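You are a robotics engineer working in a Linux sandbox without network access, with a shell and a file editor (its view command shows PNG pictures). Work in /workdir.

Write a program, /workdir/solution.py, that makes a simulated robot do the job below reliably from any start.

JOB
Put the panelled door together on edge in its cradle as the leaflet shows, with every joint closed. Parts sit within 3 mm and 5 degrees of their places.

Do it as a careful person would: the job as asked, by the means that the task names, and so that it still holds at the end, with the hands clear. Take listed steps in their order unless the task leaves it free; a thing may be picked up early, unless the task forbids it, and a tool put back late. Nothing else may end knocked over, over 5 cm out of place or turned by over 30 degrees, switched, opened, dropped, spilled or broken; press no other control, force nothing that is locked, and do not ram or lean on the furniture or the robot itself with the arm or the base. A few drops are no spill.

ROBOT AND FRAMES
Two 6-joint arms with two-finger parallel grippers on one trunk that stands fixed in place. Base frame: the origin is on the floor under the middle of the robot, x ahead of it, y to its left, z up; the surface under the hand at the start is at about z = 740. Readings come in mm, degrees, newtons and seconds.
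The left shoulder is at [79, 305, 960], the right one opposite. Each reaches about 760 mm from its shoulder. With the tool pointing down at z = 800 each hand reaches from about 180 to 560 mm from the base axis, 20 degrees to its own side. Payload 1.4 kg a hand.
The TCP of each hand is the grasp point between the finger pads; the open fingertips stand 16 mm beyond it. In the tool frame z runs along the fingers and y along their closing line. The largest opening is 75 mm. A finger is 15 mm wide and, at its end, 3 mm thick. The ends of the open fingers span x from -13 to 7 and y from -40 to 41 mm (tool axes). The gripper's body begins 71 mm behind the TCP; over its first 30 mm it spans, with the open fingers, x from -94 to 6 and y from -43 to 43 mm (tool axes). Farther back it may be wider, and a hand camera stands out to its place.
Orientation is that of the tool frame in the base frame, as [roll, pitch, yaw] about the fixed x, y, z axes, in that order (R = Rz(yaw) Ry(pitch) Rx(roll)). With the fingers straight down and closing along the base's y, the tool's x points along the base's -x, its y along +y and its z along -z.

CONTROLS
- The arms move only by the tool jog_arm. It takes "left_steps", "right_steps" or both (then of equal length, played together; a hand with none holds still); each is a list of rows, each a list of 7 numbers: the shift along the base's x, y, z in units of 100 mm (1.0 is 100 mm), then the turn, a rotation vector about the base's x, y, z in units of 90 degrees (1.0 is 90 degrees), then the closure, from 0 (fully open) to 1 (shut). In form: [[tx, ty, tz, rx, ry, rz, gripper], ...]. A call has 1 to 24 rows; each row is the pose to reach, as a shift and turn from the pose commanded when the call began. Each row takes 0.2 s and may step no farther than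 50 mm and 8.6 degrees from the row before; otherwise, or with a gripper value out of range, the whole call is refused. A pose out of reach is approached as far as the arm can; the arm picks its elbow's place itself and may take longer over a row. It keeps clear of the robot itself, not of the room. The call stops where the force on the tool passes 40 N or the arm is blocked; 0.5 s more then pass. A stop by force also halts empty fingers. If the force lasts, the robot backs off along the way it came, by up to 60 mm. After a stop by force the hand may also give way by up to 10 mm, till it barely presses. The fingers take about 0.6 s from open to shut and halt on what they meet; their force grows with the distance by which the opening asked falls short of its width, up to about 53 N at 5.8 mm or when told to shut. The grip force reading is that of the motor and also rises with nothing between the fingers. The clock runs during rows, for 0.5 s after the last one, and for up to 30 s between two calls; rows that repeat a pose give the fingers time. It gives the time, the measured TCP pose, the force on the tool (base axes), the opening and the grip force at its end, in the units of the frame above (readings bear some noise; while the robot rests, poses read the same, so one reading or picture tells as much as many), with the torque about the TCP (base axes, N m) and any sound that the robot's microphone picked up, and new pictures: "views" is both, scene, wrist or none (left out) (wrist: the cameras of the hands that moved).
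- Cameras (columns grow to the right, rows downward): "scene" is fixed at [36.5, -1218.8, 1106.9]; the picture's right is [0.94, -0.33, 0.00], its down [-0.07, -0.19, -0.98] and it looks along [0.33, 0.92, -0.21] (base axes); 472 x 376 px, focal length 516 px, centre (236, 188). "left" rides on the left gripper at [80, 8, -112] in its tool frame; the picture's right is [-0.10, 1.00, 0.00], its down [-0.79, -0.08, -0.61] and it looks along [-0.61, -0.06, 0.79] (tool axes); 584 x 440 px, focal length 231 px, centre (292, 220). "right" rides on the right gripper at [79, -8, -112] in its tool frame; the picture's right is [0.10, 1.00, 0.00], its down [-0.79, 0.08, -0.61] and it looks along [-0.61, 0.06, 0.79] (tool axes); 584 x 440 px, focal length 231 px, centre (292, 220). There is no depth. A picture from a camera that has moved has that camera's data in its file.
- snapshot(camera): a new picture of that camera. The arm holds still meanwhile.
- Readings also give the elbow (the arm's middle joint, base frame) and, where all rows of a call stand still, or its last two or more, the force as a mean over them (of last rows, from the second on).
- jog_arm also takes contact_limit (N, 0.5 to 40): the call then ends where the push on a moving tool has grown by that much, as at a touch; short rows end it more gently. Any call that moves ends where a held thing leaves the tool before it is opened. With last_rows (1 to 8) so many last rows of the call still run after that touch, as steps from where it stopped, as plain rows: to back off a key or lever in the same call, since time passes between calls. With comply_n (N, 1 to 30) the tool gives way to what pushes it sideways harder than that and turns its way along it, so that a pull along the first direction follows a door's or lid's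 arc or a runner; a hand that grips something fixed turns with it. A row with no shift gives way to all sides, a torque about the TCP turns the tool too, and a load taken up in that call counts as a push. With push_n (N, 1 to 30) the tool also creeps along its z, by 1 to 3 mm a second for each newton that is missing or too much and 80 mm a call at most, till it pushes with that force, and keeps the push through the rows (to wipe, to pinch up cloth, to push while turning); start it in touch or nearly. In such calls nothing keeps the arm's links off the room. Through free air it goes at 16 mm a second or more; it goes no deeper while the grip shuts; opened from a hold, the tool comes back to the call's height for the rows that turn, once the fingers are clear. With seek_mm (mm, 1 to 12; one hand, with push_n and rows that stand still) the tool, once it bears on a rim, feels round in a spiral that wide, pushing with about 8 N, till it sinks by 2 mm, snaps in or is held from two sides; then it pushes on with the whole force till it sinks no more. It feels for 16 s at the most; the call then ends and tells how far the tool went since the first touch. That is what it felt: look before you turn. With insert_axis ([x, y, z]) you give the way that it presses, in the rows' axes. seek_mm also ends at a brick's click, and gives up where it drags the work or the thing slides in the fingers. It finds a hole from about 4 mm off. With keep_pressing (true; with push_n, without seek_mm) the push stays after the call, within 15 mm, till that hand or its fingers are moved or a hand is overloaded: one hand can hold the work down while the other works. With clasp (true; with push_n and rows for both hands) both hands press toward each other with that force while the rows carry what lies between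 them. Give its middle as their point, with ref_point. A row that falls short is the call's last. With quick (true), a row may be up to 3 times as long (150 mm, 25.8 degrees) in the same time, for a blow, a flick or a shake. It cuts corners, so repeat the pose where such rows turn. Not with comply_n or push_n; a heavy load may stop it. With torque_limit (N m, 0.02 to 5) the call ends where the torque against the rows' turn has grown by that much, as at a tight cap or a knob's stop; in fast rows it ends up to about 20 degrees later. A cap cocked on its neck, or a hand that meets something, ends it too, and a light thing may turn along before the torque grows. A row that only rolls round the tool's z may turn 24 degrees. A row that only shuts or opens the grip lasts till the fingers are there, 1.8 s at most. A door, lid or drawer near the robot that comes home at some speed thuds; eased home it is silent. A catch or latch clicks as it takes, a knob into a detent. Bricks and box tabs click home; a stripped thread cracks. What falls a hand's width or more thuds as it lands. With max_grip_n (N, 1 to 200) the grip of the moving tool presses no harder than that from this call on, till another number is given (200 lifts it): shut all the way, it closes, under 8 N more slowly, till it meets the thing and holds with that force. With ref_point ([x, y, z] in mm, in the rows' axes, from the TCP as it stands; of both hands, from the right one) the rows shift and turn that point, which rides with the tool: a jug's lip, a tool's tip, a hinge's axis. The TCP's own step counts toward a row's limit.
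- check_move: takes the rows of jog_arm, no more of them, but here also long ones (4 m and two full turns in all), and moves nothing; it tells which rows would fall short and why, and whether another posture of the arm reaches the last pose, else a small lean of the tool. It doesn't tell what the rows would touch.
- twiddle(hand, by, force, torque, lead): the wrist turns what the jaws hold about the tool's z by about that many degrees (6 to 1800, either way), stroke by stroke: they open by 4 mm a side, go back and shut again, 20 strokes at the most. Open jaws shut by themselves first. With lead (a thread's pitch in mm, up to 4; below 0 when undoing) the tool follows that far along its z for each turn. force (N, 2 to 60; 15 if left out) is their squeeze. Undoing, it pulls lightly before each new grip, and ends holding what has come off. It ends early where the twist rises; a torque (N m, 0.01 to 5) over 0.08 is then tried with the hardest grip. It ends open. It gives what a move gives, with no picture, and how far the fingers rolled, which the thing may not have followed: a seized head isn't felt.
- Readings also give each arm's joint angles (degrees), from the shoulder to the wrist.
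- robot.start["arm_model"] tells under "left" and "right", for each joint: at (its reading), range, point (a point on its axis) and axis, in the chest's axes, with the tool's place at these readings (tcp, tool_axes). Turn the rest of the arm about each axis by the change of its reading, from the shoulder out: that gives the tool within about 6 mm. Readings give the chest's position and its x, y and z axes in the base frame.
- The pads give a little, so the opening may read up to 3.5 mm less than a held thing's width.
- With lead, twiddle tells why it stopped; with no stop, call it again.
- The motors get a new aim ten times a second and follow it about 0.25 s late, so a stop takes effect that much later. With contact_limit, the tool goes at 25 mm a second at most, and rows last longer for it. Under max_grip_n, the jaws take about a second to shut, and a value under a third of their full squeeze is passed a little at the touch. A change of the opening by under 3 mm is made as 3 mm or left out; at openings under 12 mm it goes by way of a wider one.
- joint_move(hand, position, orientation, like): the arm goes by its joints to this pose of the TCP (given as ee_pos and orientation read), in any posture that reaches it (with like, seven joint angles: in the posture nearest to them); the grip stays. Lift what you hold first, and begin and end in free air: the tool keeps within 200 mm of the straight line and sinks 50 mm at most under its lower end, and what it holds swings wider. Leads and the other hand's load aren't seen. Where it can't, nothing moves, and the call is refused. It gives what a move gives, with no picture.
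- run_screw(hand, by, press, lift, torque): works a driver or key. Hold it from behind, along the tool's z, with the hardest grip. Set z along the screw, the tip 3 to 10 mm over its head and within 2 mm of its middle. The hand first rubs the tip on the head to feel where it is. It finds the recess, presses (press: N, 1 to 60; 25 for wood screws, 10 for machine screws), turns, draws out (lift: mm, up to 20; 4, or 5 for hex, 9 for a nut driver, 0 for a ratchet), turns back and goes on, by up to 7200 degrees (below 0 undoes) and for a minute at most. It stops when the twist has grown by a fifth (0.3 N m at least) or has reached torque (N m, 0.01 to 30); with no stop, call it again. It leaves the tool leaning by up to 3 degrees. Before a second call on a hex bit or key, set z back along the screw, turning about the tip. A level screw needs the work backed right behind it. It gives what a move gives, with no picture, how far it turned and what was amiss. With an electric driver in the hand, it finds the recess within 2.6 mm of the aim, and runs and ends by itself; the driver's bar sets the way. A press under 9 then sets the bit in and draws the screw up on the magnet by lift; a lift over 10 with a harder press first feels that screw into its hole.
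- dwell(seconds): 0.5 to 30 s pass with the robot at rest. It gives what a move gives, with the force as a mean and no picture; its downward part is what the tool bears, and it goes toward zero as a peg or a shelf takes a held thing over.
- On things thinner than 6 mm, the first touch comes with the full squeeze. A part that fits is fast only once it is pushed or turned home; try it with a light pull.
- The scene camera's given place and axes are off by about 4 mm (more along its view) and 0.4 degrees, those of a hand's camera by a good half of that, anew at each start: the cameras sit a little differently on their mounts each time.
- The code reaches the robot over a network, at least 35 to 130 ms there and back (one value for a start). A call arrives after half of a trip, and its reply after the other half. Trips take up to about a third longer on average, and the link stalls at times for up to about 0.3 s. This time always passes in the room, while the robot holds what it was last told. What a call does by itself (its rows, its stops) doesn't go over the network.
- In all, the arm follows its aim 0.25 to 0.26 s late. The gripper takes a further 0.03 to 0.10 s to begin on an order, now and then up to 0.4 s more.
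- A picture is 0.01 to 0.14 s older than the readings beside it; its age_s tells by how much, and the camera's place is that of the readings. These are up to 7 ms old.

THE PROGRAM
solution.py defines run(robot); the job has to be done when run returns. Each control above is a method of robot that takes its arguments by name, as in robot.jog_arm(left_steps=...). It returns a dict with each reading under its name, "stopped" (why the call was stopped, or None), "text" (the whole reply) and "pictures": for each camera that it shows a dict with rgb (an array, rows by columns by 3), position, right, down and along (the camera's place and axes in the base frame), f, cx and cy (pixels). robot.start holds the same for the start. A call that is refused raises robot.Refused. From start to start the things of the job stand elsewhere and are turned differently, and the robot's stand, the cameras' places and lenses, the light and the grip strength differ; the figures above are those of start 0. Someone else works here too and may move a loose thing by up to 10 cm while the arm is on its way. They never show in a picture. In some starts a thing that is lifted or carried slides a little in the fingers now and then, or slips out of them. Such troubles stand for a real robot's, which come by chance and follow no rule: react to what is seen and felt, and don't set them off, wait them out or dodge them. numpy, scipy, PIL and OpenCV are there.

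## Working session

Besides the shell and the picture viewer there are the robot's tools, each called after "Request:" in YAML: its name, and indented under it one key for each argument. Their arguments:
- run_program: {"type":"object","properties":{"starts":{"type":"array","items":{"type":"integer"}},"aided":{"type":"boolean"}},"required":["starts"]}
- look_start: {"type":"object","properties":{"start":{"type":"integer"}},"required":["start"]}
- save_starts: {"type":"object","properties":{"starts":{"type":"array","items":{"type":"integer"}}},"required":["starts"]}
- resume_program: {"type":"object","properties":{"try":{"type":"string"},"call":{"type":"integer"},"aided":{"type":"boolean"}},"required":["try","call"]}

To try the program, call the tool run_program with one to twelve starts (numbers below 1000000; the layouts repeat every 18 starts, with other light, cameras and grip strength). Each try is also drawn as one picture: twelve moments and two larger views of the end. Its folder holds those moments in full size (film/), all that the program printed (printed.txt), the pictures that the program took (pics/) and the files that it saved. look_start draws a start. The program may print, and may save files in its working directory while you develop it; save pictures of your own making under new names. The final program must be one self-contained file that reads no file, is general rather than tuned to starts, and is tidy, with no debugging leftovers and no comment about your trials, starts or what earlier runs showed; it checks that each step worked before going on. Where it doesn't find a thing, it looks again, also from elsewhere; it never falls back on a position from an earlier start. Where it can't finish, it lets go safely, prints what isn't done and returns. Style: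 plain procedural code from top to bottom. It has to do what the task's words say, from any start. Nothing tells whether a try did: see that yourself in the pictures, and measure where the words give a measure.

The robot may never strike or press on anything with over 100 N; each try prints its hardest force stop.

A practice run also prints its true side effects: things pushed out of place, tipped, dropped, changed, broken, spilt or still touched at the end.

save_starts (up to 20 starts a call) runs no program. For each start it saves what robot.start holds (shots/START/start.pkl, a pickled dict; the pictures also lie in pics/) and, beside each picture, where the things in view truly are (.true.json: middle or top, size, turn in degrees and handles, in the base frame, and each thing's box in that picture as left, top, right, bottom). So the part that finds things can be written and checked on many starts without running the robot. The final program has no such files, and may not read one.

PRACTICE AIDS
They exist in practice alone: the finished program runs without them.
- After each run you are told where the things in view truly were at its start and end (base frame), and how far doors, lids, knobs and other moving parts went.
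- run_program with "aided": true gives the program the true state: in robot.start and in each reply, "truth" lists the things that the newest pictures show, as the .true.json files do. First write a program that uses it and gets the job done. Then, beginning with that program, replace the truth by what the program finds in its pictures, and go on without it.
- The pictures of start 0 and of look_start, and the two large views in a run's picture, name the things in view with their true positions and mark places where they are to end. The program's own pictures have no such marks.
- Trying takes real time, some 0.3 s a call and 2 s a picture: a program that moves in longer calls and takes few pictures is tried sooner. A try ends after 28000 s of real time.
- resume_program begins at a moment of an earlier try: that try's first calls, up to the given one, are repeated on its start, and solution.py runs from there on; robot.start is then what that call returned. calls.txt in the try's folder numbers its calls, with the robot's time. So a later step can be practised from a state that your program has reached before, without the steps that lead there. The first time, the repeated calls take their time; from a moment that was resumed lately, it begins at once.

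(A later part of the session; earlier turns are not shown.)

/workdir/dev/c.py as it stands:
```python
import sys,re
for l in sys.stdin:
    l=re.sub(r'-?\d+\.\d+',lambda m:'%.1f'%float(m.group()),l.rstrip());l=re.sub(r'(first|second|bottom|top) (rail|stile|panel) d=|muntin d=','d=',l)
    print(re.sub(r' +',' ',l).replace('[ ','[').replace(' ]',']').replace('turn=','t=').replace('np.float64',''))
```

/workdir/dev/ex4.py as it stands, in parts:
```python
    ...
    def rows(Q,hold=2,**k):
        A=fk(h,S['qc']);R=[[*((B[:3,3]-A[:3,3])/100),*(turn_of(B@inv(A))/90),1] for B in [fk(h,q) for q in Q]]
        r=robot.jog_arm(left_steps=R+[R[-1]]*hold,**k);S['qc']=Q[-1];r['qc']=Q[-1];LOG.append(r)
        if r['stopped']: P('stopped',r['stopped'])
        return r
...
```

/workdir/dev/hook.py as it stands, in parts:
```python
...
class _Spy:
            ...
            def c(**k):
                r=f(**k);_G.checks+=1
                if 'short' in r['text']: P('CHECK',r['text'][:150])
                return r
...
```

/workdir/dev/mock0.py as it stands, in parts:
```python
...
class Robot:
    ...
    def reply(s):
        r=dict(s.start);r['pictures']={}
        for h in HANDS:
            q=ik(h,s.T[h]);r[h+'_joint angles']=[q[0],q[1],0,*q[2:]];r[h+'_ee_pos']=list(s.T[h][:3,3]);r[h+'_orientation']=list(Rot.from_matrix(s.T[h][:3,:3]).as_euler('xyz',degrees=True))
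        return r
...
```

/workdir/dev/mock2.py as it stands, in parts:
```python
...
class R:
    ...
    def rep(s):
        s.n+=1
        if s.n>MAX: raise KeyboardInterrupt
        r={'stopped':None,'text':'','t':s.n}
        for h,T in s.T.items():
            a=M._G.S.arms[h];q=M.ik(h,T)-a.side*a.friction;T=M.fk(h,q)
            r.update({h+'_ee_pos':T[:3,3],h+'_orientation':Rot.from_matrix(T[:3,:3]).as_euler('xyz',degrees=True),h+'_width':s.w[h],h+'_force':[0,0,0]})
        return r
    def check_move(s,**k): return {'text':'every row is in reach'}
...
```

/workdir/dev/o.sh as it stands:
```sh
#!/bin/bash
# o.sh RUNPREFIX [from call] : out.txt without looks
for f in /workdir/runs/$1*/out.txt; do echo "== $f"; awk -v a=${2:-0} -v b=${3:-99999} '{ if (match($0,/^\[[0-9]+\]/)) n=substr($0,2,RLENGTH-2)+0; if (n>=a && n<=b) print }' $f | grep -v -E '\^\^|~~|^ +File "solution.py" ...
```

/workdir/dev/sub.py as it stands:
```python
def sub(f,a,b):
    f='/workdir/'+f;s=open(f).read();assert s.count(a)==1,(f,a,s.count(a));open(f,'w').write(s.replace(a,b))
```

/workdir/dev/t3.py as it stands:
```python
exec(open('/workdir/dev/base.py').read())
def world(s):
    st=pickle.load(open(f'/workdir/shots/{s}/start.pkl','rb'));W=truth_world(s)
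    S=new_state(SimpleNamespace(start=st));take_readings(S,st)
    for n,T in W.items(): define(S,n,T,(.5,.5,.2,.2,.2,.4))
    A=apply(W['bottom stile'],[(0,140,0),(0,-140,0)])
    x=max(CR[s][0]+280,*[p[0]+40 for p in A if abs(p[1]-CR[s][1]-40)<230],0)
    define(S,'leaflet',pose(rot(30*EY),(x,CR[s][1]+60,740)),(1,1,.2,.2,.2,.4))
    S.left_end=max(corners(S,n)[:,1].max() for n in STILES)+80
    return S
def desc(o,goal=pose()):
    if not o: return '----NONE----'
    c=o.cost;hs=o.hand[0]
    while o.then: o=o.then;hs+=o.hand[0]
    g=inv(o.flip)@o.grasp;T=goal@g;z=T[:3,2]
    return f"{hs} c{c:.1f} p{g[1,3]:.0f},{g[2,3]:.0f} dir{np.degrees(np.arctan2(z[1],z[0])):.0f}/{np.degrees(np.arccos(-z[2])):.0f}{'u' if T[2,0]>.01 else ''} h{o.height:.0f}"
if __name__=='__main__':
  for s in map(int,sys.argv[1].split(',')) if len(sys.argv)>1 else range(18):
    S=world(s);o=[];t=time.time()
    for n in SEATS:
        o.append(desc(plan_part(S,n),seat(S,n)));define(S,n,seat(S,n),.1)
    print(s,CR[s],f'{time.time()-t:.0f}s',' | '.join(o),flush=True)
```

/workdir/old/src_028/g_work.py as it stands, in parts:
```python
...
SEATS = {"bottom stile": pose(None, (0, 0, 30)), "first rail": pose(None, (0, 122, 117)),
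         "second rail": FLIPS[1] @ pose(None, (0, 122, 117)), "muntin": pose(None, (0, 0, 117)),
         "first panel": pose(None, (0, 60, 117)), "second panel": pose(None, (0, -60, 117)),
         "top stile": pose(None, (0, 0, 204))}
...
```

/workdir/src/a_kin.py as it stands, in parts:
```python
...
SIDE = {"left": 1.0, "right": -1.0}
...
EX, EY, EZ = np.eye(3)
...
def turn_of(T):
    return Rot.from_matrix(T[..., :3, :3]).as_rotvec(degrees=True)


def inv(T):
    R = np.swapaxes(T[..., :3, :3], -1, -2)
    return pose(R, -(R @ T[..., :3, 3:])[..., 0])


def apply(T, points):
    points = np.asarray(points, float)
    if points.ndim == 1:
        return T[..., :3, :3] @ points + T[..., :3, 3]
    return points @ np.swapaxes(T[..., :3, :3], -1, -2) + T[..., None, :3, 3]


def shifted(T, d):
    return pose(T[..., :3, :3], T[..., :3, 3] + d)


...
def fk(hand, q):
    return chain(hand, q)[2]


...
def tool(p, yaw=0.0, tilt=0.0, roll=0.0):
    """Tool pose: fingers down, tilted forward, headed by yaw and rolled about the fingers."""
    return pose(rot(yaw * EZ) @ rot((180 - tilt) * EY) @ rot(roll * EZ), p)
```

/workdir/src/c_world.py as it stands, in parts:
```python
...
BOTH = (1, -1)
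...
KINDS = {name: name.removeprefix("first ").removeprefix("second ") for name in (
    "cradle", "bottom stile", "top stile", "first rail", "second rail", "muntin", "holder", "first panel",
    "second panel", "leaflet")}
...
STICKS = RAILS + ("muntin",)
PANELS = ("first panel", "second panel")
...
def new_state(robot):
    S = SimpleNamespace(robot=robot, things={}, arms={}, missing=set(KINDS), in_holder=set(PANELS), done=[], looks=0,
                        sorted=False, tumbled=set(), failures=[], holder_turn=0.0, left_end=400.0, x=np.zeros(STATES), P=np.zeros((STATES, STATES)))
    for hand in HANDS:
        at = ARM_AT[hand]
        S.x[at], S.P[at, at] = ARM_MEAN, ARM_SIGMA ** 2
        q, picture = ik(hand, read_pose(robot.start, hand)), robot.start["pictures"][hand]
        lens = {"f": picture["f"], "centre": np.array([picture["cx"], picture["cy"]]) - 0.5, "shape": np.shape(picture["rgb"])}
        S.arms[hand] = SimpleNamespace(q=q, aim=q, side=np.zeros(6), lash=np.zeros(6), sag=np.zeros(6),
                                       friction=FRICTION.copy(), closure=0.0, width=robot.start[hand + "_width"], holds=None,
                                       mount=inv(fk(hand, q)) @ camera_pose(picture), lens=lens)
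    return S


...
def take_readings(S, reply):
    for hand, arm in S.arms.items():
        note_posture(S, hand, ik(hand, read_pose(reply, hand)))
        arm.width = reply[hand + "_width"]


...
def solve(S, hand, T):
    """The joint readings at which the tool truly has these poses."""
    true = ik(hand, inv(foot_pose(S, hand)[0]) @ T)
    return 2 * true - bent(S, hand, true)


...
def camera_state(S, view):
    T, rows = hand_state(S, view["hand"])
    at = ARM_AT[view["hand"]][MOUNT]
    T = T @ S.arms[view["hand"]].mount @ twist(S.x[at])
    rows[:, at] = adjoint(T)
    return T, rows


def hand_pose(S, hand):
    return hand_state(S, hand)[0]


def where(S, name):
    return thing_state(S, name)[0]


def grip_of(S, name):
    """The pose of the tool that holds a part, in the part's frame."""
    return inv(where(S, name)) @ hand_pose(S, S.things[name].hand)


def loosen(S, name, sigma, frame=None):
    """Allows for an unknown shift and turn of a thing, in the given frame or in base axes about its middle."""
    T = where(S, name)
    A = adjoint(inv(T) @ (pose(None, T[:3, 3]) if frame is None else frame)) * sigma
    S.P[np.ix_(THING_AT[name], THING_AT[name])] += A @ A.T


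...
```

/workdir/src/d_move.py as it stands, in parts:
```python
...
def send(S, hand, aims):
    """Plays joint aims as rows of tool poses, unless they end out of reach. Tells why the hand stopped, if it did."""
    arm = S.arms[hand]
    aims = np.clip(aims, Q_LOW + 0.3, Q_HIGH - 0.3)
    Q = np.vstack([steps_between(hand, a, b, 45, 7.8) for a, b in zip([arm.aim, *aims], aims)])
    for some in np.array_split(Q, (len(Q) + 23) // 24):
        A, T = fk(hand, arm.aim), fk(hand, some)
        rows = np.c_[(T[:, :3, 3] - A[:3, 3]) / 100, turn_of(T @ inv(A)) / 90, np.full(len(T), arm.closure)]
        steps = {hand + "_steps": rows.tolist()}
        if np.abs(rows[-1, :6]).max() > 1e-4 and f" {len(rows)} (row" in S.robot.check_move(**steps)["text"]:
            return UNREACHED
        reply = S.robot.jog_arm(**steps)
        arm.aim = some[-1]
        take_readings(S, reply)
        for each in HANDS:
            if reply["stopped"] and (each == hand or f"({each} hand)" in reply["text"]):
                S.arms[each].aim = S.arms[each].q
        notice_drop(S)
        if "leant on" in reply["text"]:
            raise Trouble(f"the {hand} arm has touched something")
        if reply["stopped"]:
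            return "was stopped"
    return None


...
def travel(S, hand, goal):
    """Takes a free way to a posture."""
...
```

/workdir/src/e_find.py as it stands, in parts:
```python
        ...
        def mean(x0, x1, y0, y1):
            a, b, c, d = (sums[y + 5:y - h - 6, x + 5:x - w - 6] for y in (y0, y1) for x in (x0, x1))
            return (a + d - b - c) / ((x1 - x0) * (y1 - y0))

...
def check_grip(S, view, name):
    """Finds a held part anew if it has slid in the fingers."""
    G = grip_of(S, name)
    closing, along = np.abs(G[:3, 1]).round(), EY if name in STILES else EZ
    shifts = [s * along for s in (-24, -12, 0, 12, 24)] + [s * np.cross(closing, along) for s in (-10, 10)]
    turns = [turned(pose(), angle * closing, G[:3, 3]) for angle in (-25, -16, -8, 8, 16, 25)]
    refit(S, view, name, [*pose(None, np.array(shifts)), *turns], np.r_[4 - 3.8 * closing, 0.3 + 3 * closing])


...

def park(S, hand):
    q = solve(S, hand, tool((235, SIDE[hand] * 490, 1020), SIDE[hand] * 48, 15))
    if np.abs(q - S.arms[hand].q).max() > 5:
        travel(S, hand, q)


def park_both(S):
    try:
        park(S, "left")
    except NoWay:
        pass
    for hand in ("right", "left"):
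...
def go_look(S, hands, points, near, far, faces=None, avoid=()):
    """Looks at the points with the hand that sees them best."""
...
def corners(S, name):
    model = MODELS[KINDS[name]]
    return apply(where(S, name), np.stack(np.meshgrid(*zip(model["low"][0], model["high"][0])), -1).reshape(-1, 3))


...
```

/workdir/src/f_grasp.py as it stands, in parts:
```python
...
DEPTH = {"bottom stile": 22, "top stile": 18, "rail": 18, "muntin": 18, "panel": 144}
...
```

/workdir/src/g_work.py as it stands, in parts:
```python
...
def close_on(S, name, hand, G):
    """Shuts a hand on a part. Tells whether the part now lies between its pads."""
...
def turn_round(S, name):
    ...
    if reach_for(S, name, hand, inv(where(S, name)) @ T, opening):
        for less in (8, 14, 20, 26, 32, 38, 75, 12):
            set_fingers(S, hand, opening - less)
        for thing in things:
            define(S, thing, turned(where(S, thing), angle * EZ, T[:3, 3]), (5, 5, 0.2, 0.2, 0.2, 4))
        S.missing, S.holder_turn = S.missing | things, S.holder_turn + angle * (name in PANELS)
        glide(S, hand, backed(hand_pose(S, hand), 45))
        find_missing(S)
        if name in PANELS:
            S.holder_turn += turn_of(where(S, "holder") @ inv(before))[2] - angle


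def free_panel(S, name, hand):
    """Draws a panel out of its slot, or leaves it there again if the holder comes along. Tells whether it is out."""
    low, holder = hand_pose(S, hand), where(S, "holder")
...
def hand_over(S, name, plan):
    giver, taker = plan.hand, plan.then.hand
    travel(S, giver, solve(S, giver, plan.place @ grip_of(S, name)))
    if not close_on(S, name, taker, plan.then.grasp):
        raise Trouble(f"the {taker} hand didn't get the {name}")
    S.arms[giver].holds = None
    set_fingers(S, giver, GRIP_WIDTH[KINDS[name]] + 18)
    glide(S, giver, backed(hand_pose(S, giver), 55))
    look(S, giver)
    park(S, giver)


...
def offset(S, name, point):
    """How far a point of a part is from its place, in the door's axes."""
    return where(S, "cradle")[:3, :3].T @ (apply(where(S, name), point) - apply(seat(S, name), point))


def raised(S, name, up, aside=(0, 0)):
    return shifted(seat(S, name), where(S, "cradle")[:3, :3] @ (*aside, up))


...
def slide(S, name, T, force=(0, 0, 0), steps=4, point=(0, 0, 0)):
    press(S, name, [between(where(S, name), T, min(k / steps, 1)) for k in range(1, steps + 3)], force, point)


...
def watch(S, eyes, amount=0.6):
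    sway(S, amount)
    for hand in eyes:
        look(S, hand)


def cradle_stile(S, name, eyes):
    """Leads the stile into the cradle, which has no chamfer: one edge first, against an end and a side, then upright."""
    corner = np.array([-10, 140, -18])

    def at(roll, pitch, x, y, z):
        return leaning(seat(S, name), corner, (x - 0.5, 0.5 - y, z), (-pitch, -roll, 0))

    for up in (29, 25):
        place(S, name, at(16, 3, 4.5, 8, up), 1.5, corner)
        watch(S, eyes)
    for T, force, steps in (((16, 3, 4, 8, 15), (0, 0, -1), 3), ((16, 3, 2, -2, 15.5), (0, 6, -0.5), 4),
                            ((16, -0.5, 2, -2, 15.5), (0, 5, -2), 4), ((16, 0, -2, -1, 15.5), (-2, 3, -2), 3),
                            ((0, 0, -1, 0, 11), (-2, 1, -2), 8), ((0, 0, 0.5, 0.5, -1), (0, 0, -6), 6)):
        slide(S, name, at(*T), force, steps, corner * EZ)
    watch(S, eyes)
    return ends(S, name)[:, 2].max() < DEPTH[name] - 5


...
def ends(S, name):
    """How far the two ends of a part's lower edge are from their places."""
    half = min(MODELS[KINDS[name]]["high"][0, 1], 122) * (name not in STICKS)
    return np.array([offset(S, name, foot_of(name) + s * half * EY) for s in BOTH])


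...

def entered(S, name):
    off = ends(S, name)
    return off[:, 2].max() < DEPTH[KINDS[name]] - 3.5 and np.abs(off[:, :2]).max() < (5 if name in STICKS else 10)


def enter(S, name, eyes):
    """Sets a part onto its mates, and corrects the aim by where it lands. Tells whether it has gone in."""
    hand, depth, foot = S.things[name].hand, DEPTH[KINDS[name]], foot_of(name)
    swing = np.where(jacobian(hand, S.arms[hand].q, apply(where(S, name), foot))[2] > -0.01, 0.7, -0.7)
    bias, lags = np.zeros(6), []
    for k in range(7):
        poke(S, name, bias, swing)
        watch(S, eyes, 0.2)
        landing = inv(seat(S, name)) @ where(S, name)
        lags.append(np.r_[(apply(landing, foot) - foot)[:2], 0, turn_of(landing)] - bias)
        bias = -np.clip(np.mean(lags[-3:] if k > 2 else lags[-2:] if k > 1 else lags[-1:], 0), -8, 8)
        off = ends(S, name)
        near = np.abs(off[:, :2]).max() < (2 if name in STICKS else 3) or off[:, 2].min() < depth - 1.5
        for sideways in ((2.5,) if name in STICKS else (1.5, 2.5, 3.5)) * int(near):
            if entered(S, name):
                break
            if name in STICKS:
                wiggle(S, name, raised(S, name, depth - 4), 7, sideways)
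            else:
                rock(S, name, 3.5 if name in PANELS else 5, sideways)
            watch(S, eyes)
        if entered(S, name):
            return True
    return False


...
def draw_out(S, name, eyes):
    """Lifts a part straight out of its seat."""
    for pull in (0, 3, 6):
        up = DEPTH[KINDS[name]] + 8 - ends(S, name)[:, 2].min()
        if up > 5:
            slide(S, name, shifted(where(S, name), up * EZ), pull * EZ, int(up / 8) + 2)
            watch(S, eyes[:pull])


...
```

View /workdir/dev/s.png

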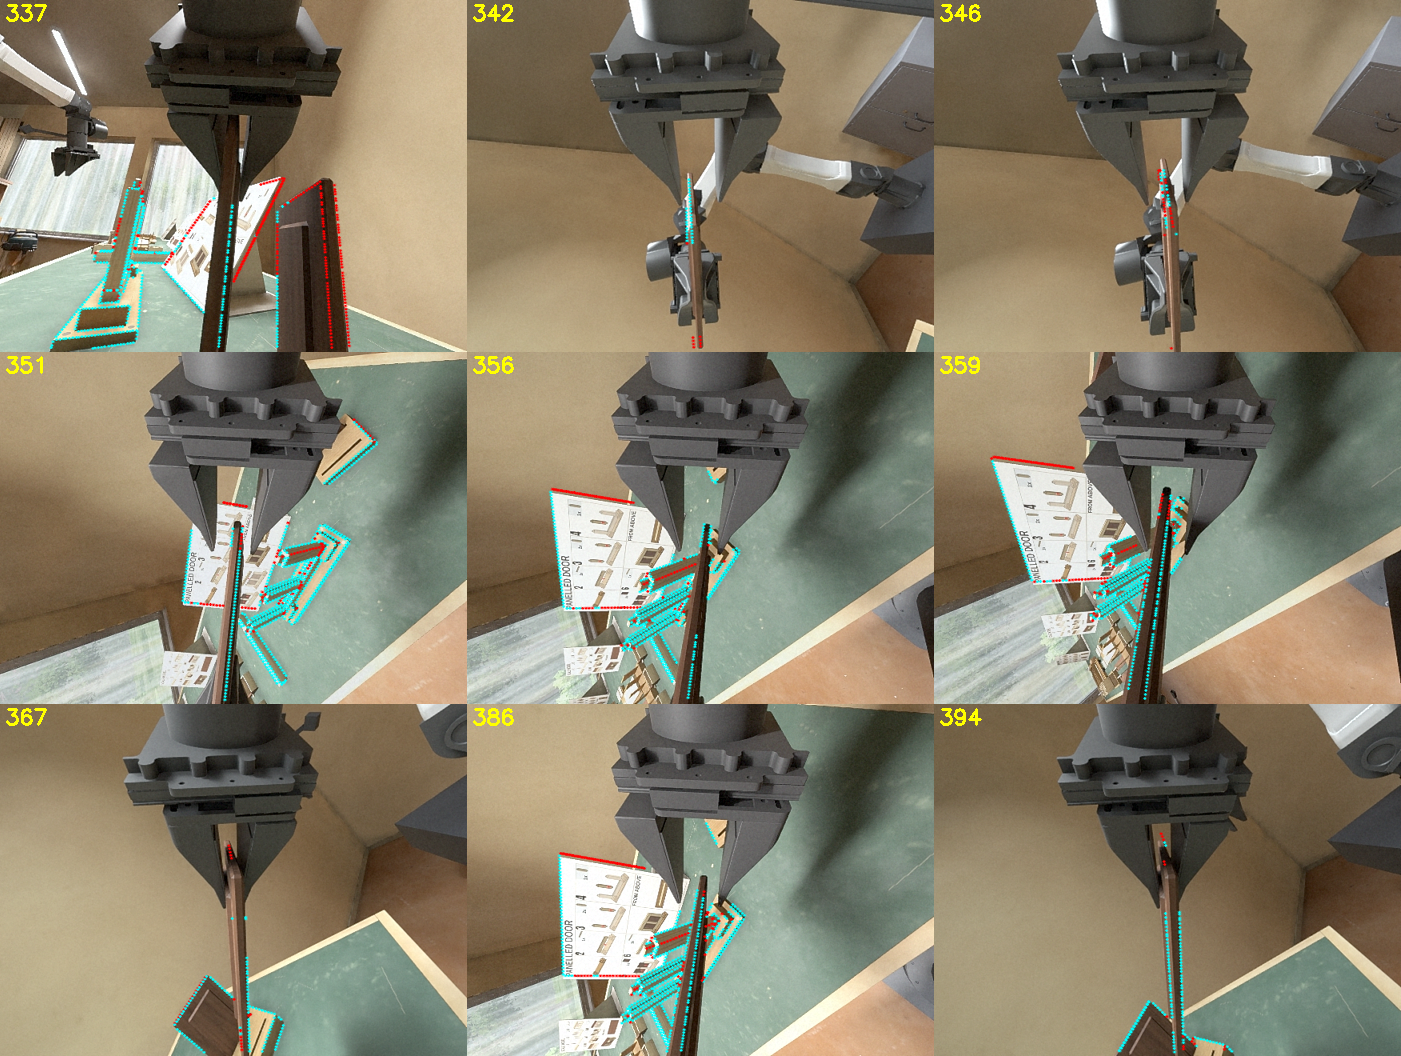

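```bash
cd /workdir && LOOK=1 dev/o.sh 031_start44 44 104 | grep -E 'look' | cut -c1-100 | head -14; python3 dev/pv.py 031_start44 51,52,59,60 2 1.35
```

```text
[47] look left botile:177/0.65 cradle:83/1.03 muntin:3/0.84 
[48] look right botile:161/0.73 firail:57/0.67 cradle:296/0.80 topile:38/0.83 holder:2/1.08 firnel:3
[51] look left botile:176/0.65 cradle:84/1.03 secnel:8/0.62 muntin:2/0.83 
[52] look right botile:159/0.72 firail:57/0.65 cradle:291/0.79 topile:37/0.80 holder:3/1.02 firnel:3
[59] look left botile:175/0.49 cradle:87/0.99 secnel:10/0.67 
[60] look right botile:145/0.56 firail:55/0.73 cradle:228/0.81 topile:44/0.88 holder:6/1.07 firnel:2
[63] look left botile:176/0.53 cradle:84/1.02 secnel:10/0.66 muntin:5/0.17 
[64] look right botile:165/0.65 firail:56/0.71 cradle:288/0.79 topile:39/0.84 holder:6/1.04 firnel:2
[69] look left botile:176/0.65 cradle:85/1.00 firnel:6/0.48 secnel:17/0.60 
[70] look right botile:162/0.71 firail:58/0.65 cradle:279/0.72 topile:37/0.77 holder:6/0.99 firnel:2
[72] look left botile:176/0.65 cradle:84/1.01 firnel:5/0.51 secnel:18/0.64 muntin:1/0.20 
[73] look right botile:158/0.74 firail:57/0.67 cradle:276/0.75 topile:37/0.82 holder:6/1.02 firnel:2
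[80] look left botile:176/0.53 cradle:91/0.96 secnel:11/0.79 
[81] look right botile:143/0.56 firail:54/0.74 cradle:229/0.72 topile:43/0.89 holder:7/1.00 firnel:2
```

View /workdir/dev/s.png

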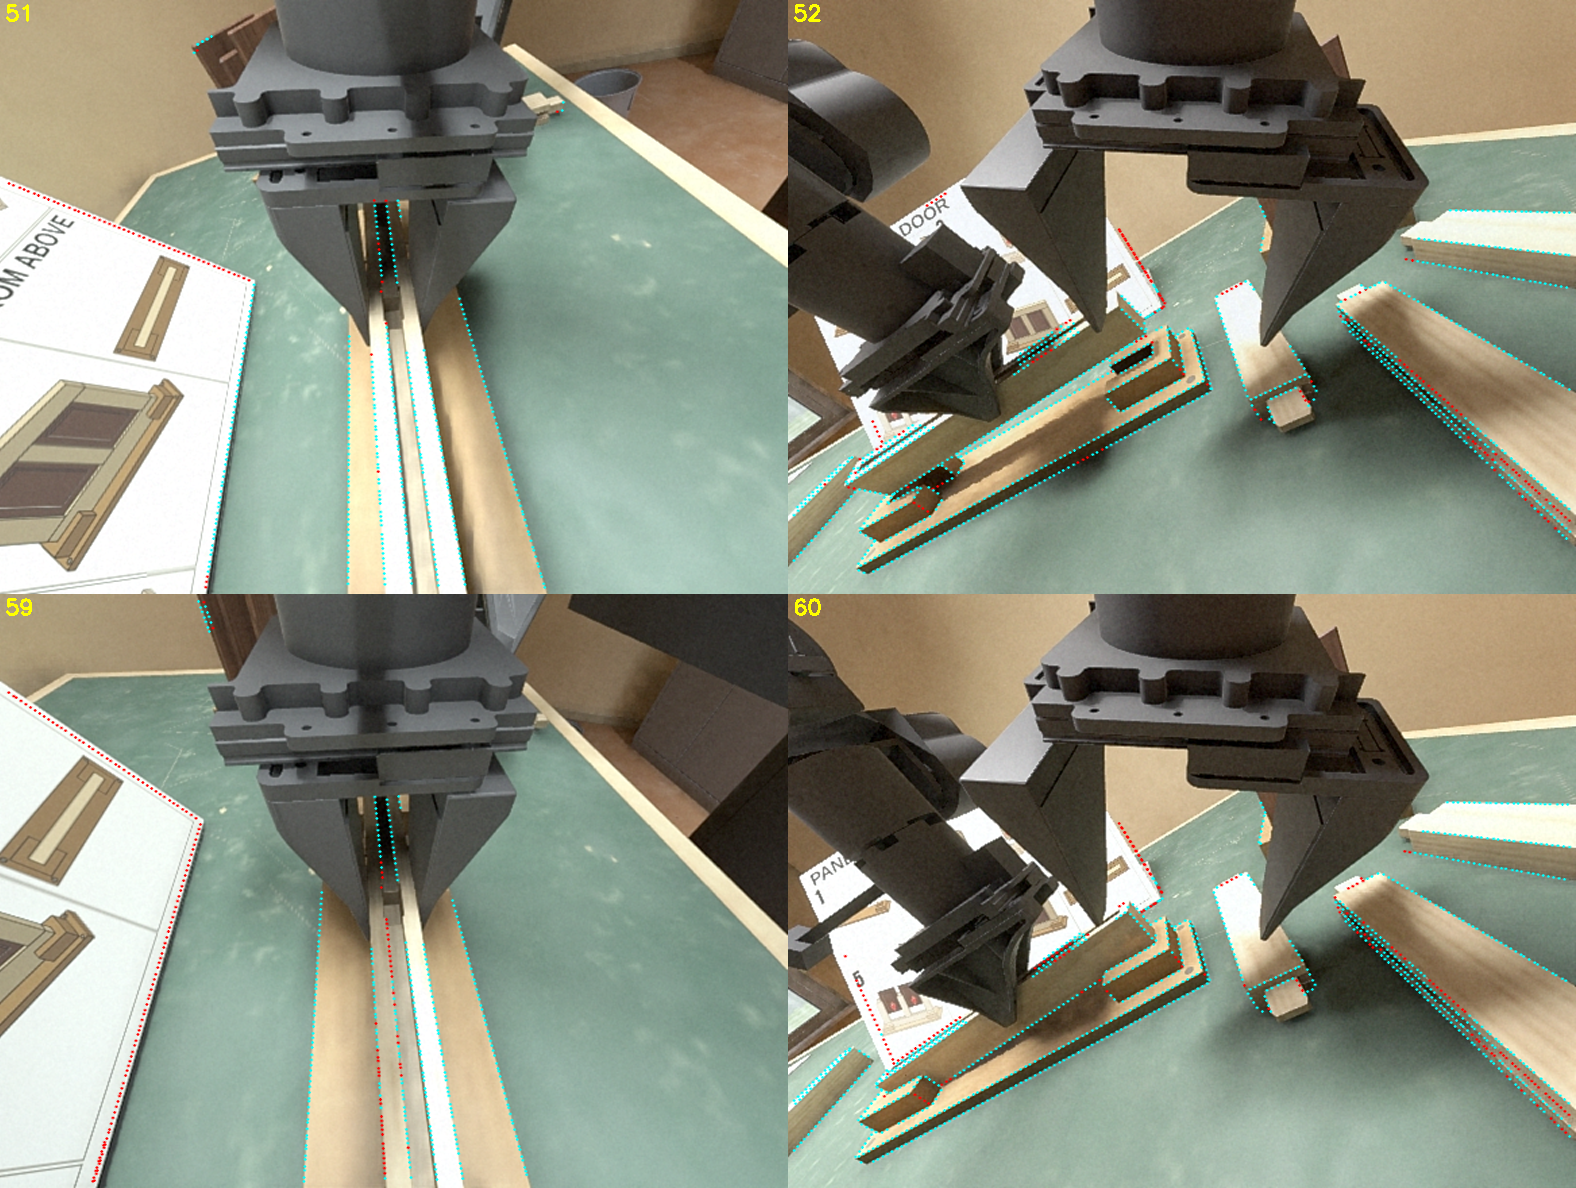

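```bash
cd /workdir && python3 dev/pv.py 031_start44 60r,60 2 5 40,330,160,430 && cp dev/s.png /tmp/a.png && python3 dev/pv.py 031_start44 60r,60 2 5 210,215,330,295 && python3 -c "
from PIL import Image
a=Image.open('/tmp/a.png');b=Image.open('/workdir/dev/s.png');c=Image.new('RGB',(a.width,a.height+b.height));c.paste(a,(0,0));c.paste(b,(0,a.height));c.save('/workdir/dev/s.png')"
```

```text
(no output)
```

View /workdir/dev/s.png

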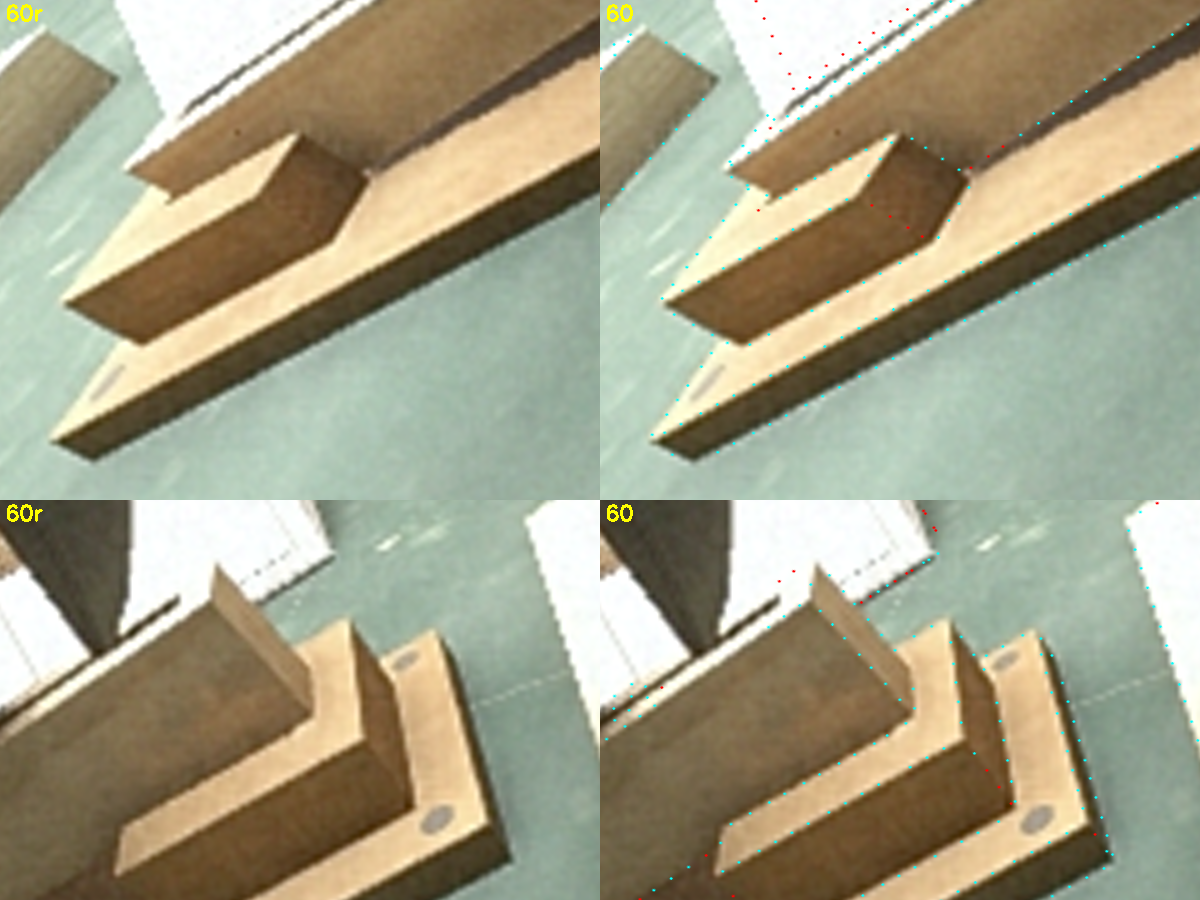

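```bash
cd /workdir && for f in runs/02[5-8]*/out.txt runs/03*/out.txt; do echo $f $(grep -m1 'plan bottom' $f | cut -d' ' -f5-); grep -B1 -A4 -E 'press \[ ?0\. +6\. +-0\.5' $f | python3 dev/c.py | grep press | sed -E 's/^\[[0-9]+\] press \[[^]]*\] //; s/ w=.*//; s/bottom stile //' | paste -d'|' - - - - - - | cut -d'|' -f1,2,3,6 ; done 2>/dev/null | cut -c1-200
```

```text
runs/025_start19/out.txt ll c0.5 p0,10 dir111/0 h0.0
runs/025_start31/out.txt ll c0.6 p0,10 dir105/0 h0.0
runs/026_start19/out.txt ll c0.5 p0,10 dir128/0 h0.0
runs/026_start31/out.txt ll c0.6 p0,10 dir82/0 h0.0
runs/027_start31/out.txt
d=[0.1 -4.9 23.5] t=[-2.4 -15.4 -0.2] F=[0.6 -2.2 2.6]|d=[0.7 2.9 24.6] t=[-2.7 -16.0 0.1] F=[2.3 -12.0 1.0]|d=[2.0 4.0 20.0] t=[-0.1 -15.3 0.2] F=[-4.0 2.0 2.5]|d=[-1.2 0.9 1.0] t=[0.2 0.1 -0.0] F=[-
runs/028_start31/out.txt
runs/030_start36/out.txt l c2.1 p0,10 dir-89/40 h0
d=-0.1 -4.3 23.7 t=-2.4 -15.2 0.2 F=0 0 3|d=-0.7 -0.8 23.5 t=-2.9 -16.2 -0.1 F=4 -10 -1|d=1.6 3.7 17.7 t=-0.3 -15.4 0.4 F=-5 -1 2|d=-1.4 0.8 -1.7 t=0.2 0.2 0.1 F=-8 4 6
runs/030_start44/out.txt l c0.5 p0,10 dir-12/0 h0
d=0.6 -7.6 25.9 t=-2.9 -15.6 -0.3 F=0 -2 4|d=0.9 -4.4 24.6 t=-3.1 -16.4 -0.2 F=4 -12 2|d=0.5 -1.7 20.2 t=-1.6 -15.3 0.1 F=-6 -2 4|d=1.0 -6.5 9.0 t=-2.2 -0.2 -0.0 F=-7 2 10
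d=3.4 -9.8 32.7 t=-3.6 -16.6 -0.3 F=0 -0 1|d=-3.2 34.4 24.7 t=2.1 -15.7 2.0 F=6 -3 -1|d=-0.1 28.1 24.8 t=3.3 -15.7 1.4 F=-6 4 3|d=-6.4 10.2 21.1 t=2.2 0.7 0.7 F=-9 5 11
d=0.6 -8.0 26.7 t=-3.1 -16.0 -0.3 F=-2 0 1|d=0.3 -5.0 26.3 t=-3.2 -16.4 -0.2 F=4 -11 -0|d=-0.0 4.0 23.4 t=-0.5 -15.8 0.2 F=-6 -1 3|d=0.8 -1.1 -0.3 t=0.2 -0.6 0.0 F=-6 2 4
runs/030_start49/out.txt l c0.6 p0,10 dir77/0 h0
d=0.7 -3.3 24.4 t=-2.4 -15.5 0.0 F=-0 0 2|d=0.1 0.9 22.2 t=-3.0 -16.2 -0.0 F=3 -12 0|d=1.9 1.7 19.6 t=-0.5 -15.1 0.2 F=-4 1 3|d=-1.0 -1.8 0.4 t=-0.2 -0.2 0.2 F=-5 4 7
runs/030_start50/out.txt l c0.4 p0,3 dir-98/0 h0
d=-0.2 -7.2 25.6 t=-2.7 -15.5 -0.2 F=0 -1 2|d=-0.5 -3.8 26.1 t=-3.3 -16.6 -0.3 F=4 -12 0|d=1.7 5.3 21.6 t=0.7 -15.9 0.5 F=-5 -1 2|d=-0.7 -0.1 -0.4 t=0.3 -0.4 0.0 F=-7 3 5
runs/031_start36/out.txt l c2.1 p0,10 dir-89/40 h0
d=-0.6 -4.2 23.4 t=-2.3 -15.2 0.1 F=1 0 2|d=-0.7 -0.9 24.4 t=-2.8 -16.3 -0.1 F=4 -10 -0|d=1.5 3.8 17.7 t=-0.0 -15.4 0.3 F=-5 -2 2|d=-1.7 1.0 -2.0 t=0.4 0.1 0.0 F=-5 2 6
runs/031_start37/out.txt l c0.5 p0,10 dir133/0 h0
d=0.6 -4.8 25.1 t=-2.6 -15.3 0.3 F=0 -1 3|d=0.0 -3.1 27.0 t=-3.5 -16.6 0.2 F=2 -12 1|d=2.0 -1.3 22.5 t=-1.2 -15.6 0.6 F=-4 -1 4|d=-1.0 -3.0 12.1 t=-1.2 0.3 0.3 F=-0 -2 14
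d=1.3 -4.6 25.6 t=-2.5 -15.6 0.1 F=0 -0 1|d=0.0 1.8 26.8 t=-2.3 -16.7 0.1 F=2 -11 0|d=2.2 3.6 19.7 t=0.2 -15.7 0.3 F=-3 0 3|d=-1.7 -0.6 0.4 t=0.4 0.2 -0.1 F=-4 2 7
runs/031_start39/out.txt l c2.0 p0,10 dir-90/35 h0
d=0.5 -6.1 25.0 t=-2.5 -15.5 0.0 F=-4 2 3|d=5.1 1.6 23.8 t=-2.6 -16.6 0.6 F=3 -10 0|d=5.8 3.1 19.4 t=-0.7 -16.5 0.2 F=-5 -0 1|d=0.1 0.1 -0.2 t=-0.0 -0.2 -0.0 F=-8 5 6
runs/031_start44/out.txt l c0.5 p0,10 dir-19/0 h0
d=1.1 -7.2 26.5 t=-2.9 -15.9 -0.1 F=-1 -1 2|d=1.0 -3.9 25.1 t=-3.0 -16.2 -0.3 F=4 -11 1|d=1.1 -1.3 20.8 t=-1.3 -15.5 -0.1 F=-6 -2 4|d=0.8 -5.3 9.1 t=-1.4 -0.2 -0.1 F=-8 2 11
d=2.2 -9.5 30.5 t=-3.2 -16.3 -0.4 F=1 -0 1|d=-0.3 2.1 28.2 t=-2.5 -16.6 -0.2 F=4 -10 -0|d=0.2 4.5 23.8 t=-0.6 -15.7 -0.3 F=-6 -1 3|d=1.3 -2.6 13.8 t=-1.2 -0.5 -0.5 F=-5 2 10
d=1.1 -6.3 26.9 t=-2.6 -15.7 -0.1 F=0 -1 1|d=0.2 -3.5 25.6 t=-2.9 -16.3 -0.3 F=4 -11 1|d=0.6 -1.0 21.2 t=-1.2 -15.6 0.0 F=-7 -1 4|d=1.5 -5.5 10.6 t=-1.2 -0.2 -0.1 F=-9 4 9
d=3.9 -5.6 27.0 t=-2.9 -16.1 0.0 F=-0 0 3|d=1.3 2.0 24.2 t=-2.1 -16.1 -0.4 F=4 -8 0|d=2.1 3.0 23.1 t=-1.7 -16.2 -0.3 F=-2 -2 5|d=-0.3 0.9 -1.1 t=0.1 0.1 -0.3 F=-5 -1 6
runs/031_start49/out.txt l c0.3 p0,3 dir100/0 h0
d=2.5 -6.8 26.9 t=-3.0 -15.7 0.0 F=-0 0 2|d=0.7 1.6 21.3 t=-2.7 -16.2 -0.3 F=3 -12 0|d=1.8 2.1 18.8 t=-0.7 -15.4 -0.1 F=-4 2 3|d=-1.0 0.1 -0.5 t=-0.2 -0.2 0.0 F=-7 6 6
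runs/031_start50/out.txt l c0.4 p0,3 dir-113/0 h0
d=0.3 -6.8 26.2 t=-2.9 -15.7 -0.0 F=0 -1 2|d=-1.8 -2.6 26.0 t=-3.1 -16.2 -0.3 F=2 -11 0|d=1.2 4.3 22.2 t=0.1 -15.8 0.3 F=-5 -2 2|d=-1.3 0.1 -0.1 t=0.0 0.3 0.1 F=-8 5 5
```

```bash
cd /workdir && grep -n -B6 -A6 'joint_move' runs/020_start35/solution.py | head -40; cat dev/sub.py; grep -n "def \|short" dev/mock2.py | head -40
```

```text
1510-        place(S,name,raised(S,name,21,(3*np.cos(a),3*np.sin(a))),1.5,foot)
1511-        slide(S,name,raised(S,name,16,(3*np.cos(a),3*np.sin(a))),(0,0,0),3,foot);look(S,eyes[-1]);P('   START',_held(S))
1512-        r=S.robot.jog_arm(right_steps=[[0,0,0,0,0,0,1]]*3,push_n=10,seek_mm=6,insert_axis=[0,0,-1]);take_readings(S,r)
1513-        P(r['text'].split('right_elbow')[-1][:600],r['t']);look(S,eyes[-1]);P('   SEEK',_held(S))
1514-        d=offset(S,name,foot);A=fk(h,arm.aim);arm.aim=ik(h,shifted(A,read_pose(r,h)[:3,3]-A[:3,3]))
1515-        slide(S,name,raised(S,name,45),(0,0,0),5,foot);P('aim-q',arm.aim-arm.q)
1516:        T=fk(h,arm.q+(0,-1,0,0,0,0));r=S.robot.joint_move(hand=h,position=T[:3,3].tolist(),orientation=Rot.from_matrix(T[:3,:3]).as_euler('xyz',degrees=True).tolist());take_readings(S,r);arm.aim=ik(h,T);P('jm',arm.aim-arm.q,r['t'])
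1517-        place(S,name,raised(S,name,30),2,foot)
1518-def run(robot): _main(robot,_ex,400,_STATE)
def sub(f,a,b):
    f='/workdir/'+f;s=open(f).read();assert s.count(a)==1,(f,a,s.count(a));open(f,'w').write(s.replace(a,b))
10:    def __init__(s):
13:    def rep(s):
21:    def check_move(s,**k): return {'text':'every row is in reach'}
22:    def jog_arm(s,**k):
29:    def snapshot(s,camera):
32:def fit(S,view,names,limit=40): return S.x,S.P,{n:(100,.8) for n in names}
33:def discover(S,view): S.missing=set()
35:def new(robot):
```

```bash
cd /workdir && rm -rf old/src_031 && cp -r src old/src_031 && python3 - <<'E'
exec(open('dev/sub.py').read())
sub('src/d_move.py','''unless they end out of reach. Tells''','''unless one is out of reach. Tells''')
sub('src/d_move.py','''        if np.abs(rows[-1, :6]).max() > 1e-4 and f" {len(rows)} (row" in S.robot.check_move(**steps)["text"]:''',
'''        if np.abs(rows[:, :6]).max() > 1e-4 and "would fall short" in S.robot.check_move(**steps)["text"]:''')
sub('src/d_move.py','''            if reply["stopped"] and (each == hand or f"({each} hand)" in reply["text"]):
                S.arms[each].aim = S.arms[each].q
''','''            if reply["stopped"] and each == hand or f"({each} hand)" in reply["text"] or f"{each} hand out of reach" in reply["text"]:
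                S.arms[each].aim, S.arms[each].adrift = S.arms[each].q, True
''')
sub('src/c_world.py','''sag=np.zeros(6),
''','''sag=np.zeros(6), adrift=False,
''')
sub('src/e_find.py','''def park(S, hand):
    q = solve(S, hand, tool((235, SIDE[hand] * 490, 1020), SIDE[hand] * 48, 15))
    if np.abs(q - S.arms[hand].q).max() > 5:
        travel(S, hand, q)
''','''def park(S, hand):
    """Takes a hand aside. After a stop its commanded pose is only roughly known, and is set anew there."""
    arm, q = S.arms[hand], solve(S, hand, tool((235, SIDE[hand] * 490, 1020), SIDE[hand] * 48, 15))
    if np.abs(q - arm.q).max() > 5:
        travel(S, hand, q)
    if arm.adrift:
        T = fk(hand, arm.aim)
        angles = Rot.from_matrix(T[:3, :3]).as_euler("xyz", degrees=True)
        take_readings(S, S.robot.joint_move(hand=hand, position=T[:3, 3].tolist(), orientation=angles.tolist()))
        arm.adrift = False
''')
sub('src/e_find.py','''    G = grip_of(S, name)
    closing, along =''','''    G, eye = grip_of(S, name), (inv(where(S, name)) @ camera_state(S, view)[0])[:3, 3]
    if name in PANELS and abs(eye[0]) < 0.4 * np.linalg.norm(eye):
        return
    closing, along =''')
sub('src/e_find.py','''    """Finds a held part anew if it has slid in the fingers."""''','''    """Finds a held part anew if it has slid in the fingers. A view of a panel's edge doesn't tell that."""''')
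sub('src/g_work.py','''    if not close_on(S, name, taker, plan.then.grasp):
''','''    if name in PANELS:
        loosen(S, name, (2, 0.1, 2, 0.3, 2, 0.3), hand_pose(S, giver))
        with suppress(NoWay):
            go_look(S, [taker], corners(S, name), 190, 330, np.outer(BOTH, where(S, name)[:3, 0]))
    if not close_on(S, name, taker, plan.then.grasp):
''')
sub('src/g_work.py','''    for T, force, steps in (((16, 3, 4, 8, 15), (0, 0, -1), 3), ((16, 3, 2, -2, 15.5), (0, 6, -0.5), 4),
                            ((16, -0.5, 2, -2, 15.5), (0, 5, -2), 4), ((16, 0, -2, -1, 15.5), (-2, 3, -2), 3),
                            ((0, 0, -1, 0, 11), (-2, 1, -2), 8), ((0, 0, 0.5, 0.5, -1), (0, 0, -6), 6)):
        slide(S, name, at(*T), force, steps, corner * EZ)
    watch(S, eyes)
''','''    down = (0, 0, 0.5, 0.5, -1), (0, 0, -6), 6
    for T, force, steps in (((16, 3, 4, 8, 15), (0, 0, -1), 3), ((16, 3, 3, 3, 15.5), (0, 7, -0.5), 4),
                            ((16, -0.5, 2, -2, 15.5), (0, 5, -2), 4), ((16, 0, -2, -1, 15.5), (-2, 3, -2), 3),
                            ((0, 0, -1, -1, 11), (-2, 2, -2), 8), down):
        slide(S, name, at(*T), force, steps, corner * EZ)
    watch(S, eyes)
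    if np.diff(ends(S, name)[:, 2])[0] > 10:
        for T, force, steps in (((0, 3, 0.5, -1, 7), (0, 7, -1), 4), ((0, 2, 0.5, -1, 5), (0, 4, -5), 3), down):
            slide(S, name, at(*T), force, steps, corner * EZ)
        watch(S, eyes)
''')
sub('src/g_work.py','''def entered(S, name):
    off = ends(S, name)
''','''def drift(S, name):
    """How far the tips of the sticks under a part have swayed."""
    under = [stick for stick in STICKS if name not in STICKS and abs(SEATS[stick][1, 3] - SEATS[name][1, 3]) < 130]
    return sum(offset(S, stick, 75 * EZ) * (1, 1, 0) / len(under) for stick in under)


def entered(S, name):
    off = ends(S, name) - drift(S, name)
''')
sub('src/g_work.py','''(5 if name in STICKS else 10)''','''(5 if name in STICKS else 7)''')
sub('src/g_work.py','''        lags.append(np.r_[(apply(landing, foot) - foot)[:2], 0, turn_of(landing)] - bias)''',
'''        lags.append(np.r_[(apply(landing, foot) - foot - drift(S, name))[:2], 0, turn_of(landing)] - bias)''')
sub('src/g_work.py','''        off = ends(S, name)
        near = np.abs(off[:, :2]).max() < (2 if name in STICKS else 3) or off[:, 2].min() < depth - 1.5
        for sideways in ((2.5,) if name in STICKS else (1.5, 2.5, 3.5)) * int(near):
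            if entered(S, name):
                break
''','''        off = ends(S, name) - drift(S, name)
        near = np.abs(off[:, :2]).max() < (2 if name in STICKS else 3) or off[:, 2].min() < depth - 1.5
        for sideways in ((2.5,) if name in STICKS else (1.5, 2.5, 3.5, 4.5)) * int(near):
            if entered(S, name) or ends(S, name)[:, 2].max() < depth - 6:
                break
''')
sub('src/g_work.py','''        up = DEPTH[KINDS[name]] + 8 - ends(S, name)[:, 2].min()
        if up > 5:
            slide(S, name, shifted(where(S, name), up * EZ), pull * EZ, int(up / 8) + 2)
''','''        off, top = ends(S, name), DEPTH[KINDS[name]] + 10
        if off[:, 2].min() < top - 7:
            slide(S, name, raised(S, name, top, off.mean(0)[:2]), pull * EZ, int((top - off[:, 2].min()) / 8) + 2)
''')
sub('dev/mock2.py','''    def jog_arm(''','''    def joint_move(s,**k): return s.rep()
    def jog_arm(''')
E
python3 dev/build.py ex11 && timeout 550 python3 dev/mock2.py 8 | tail -3
```

```text
The door is together.
```

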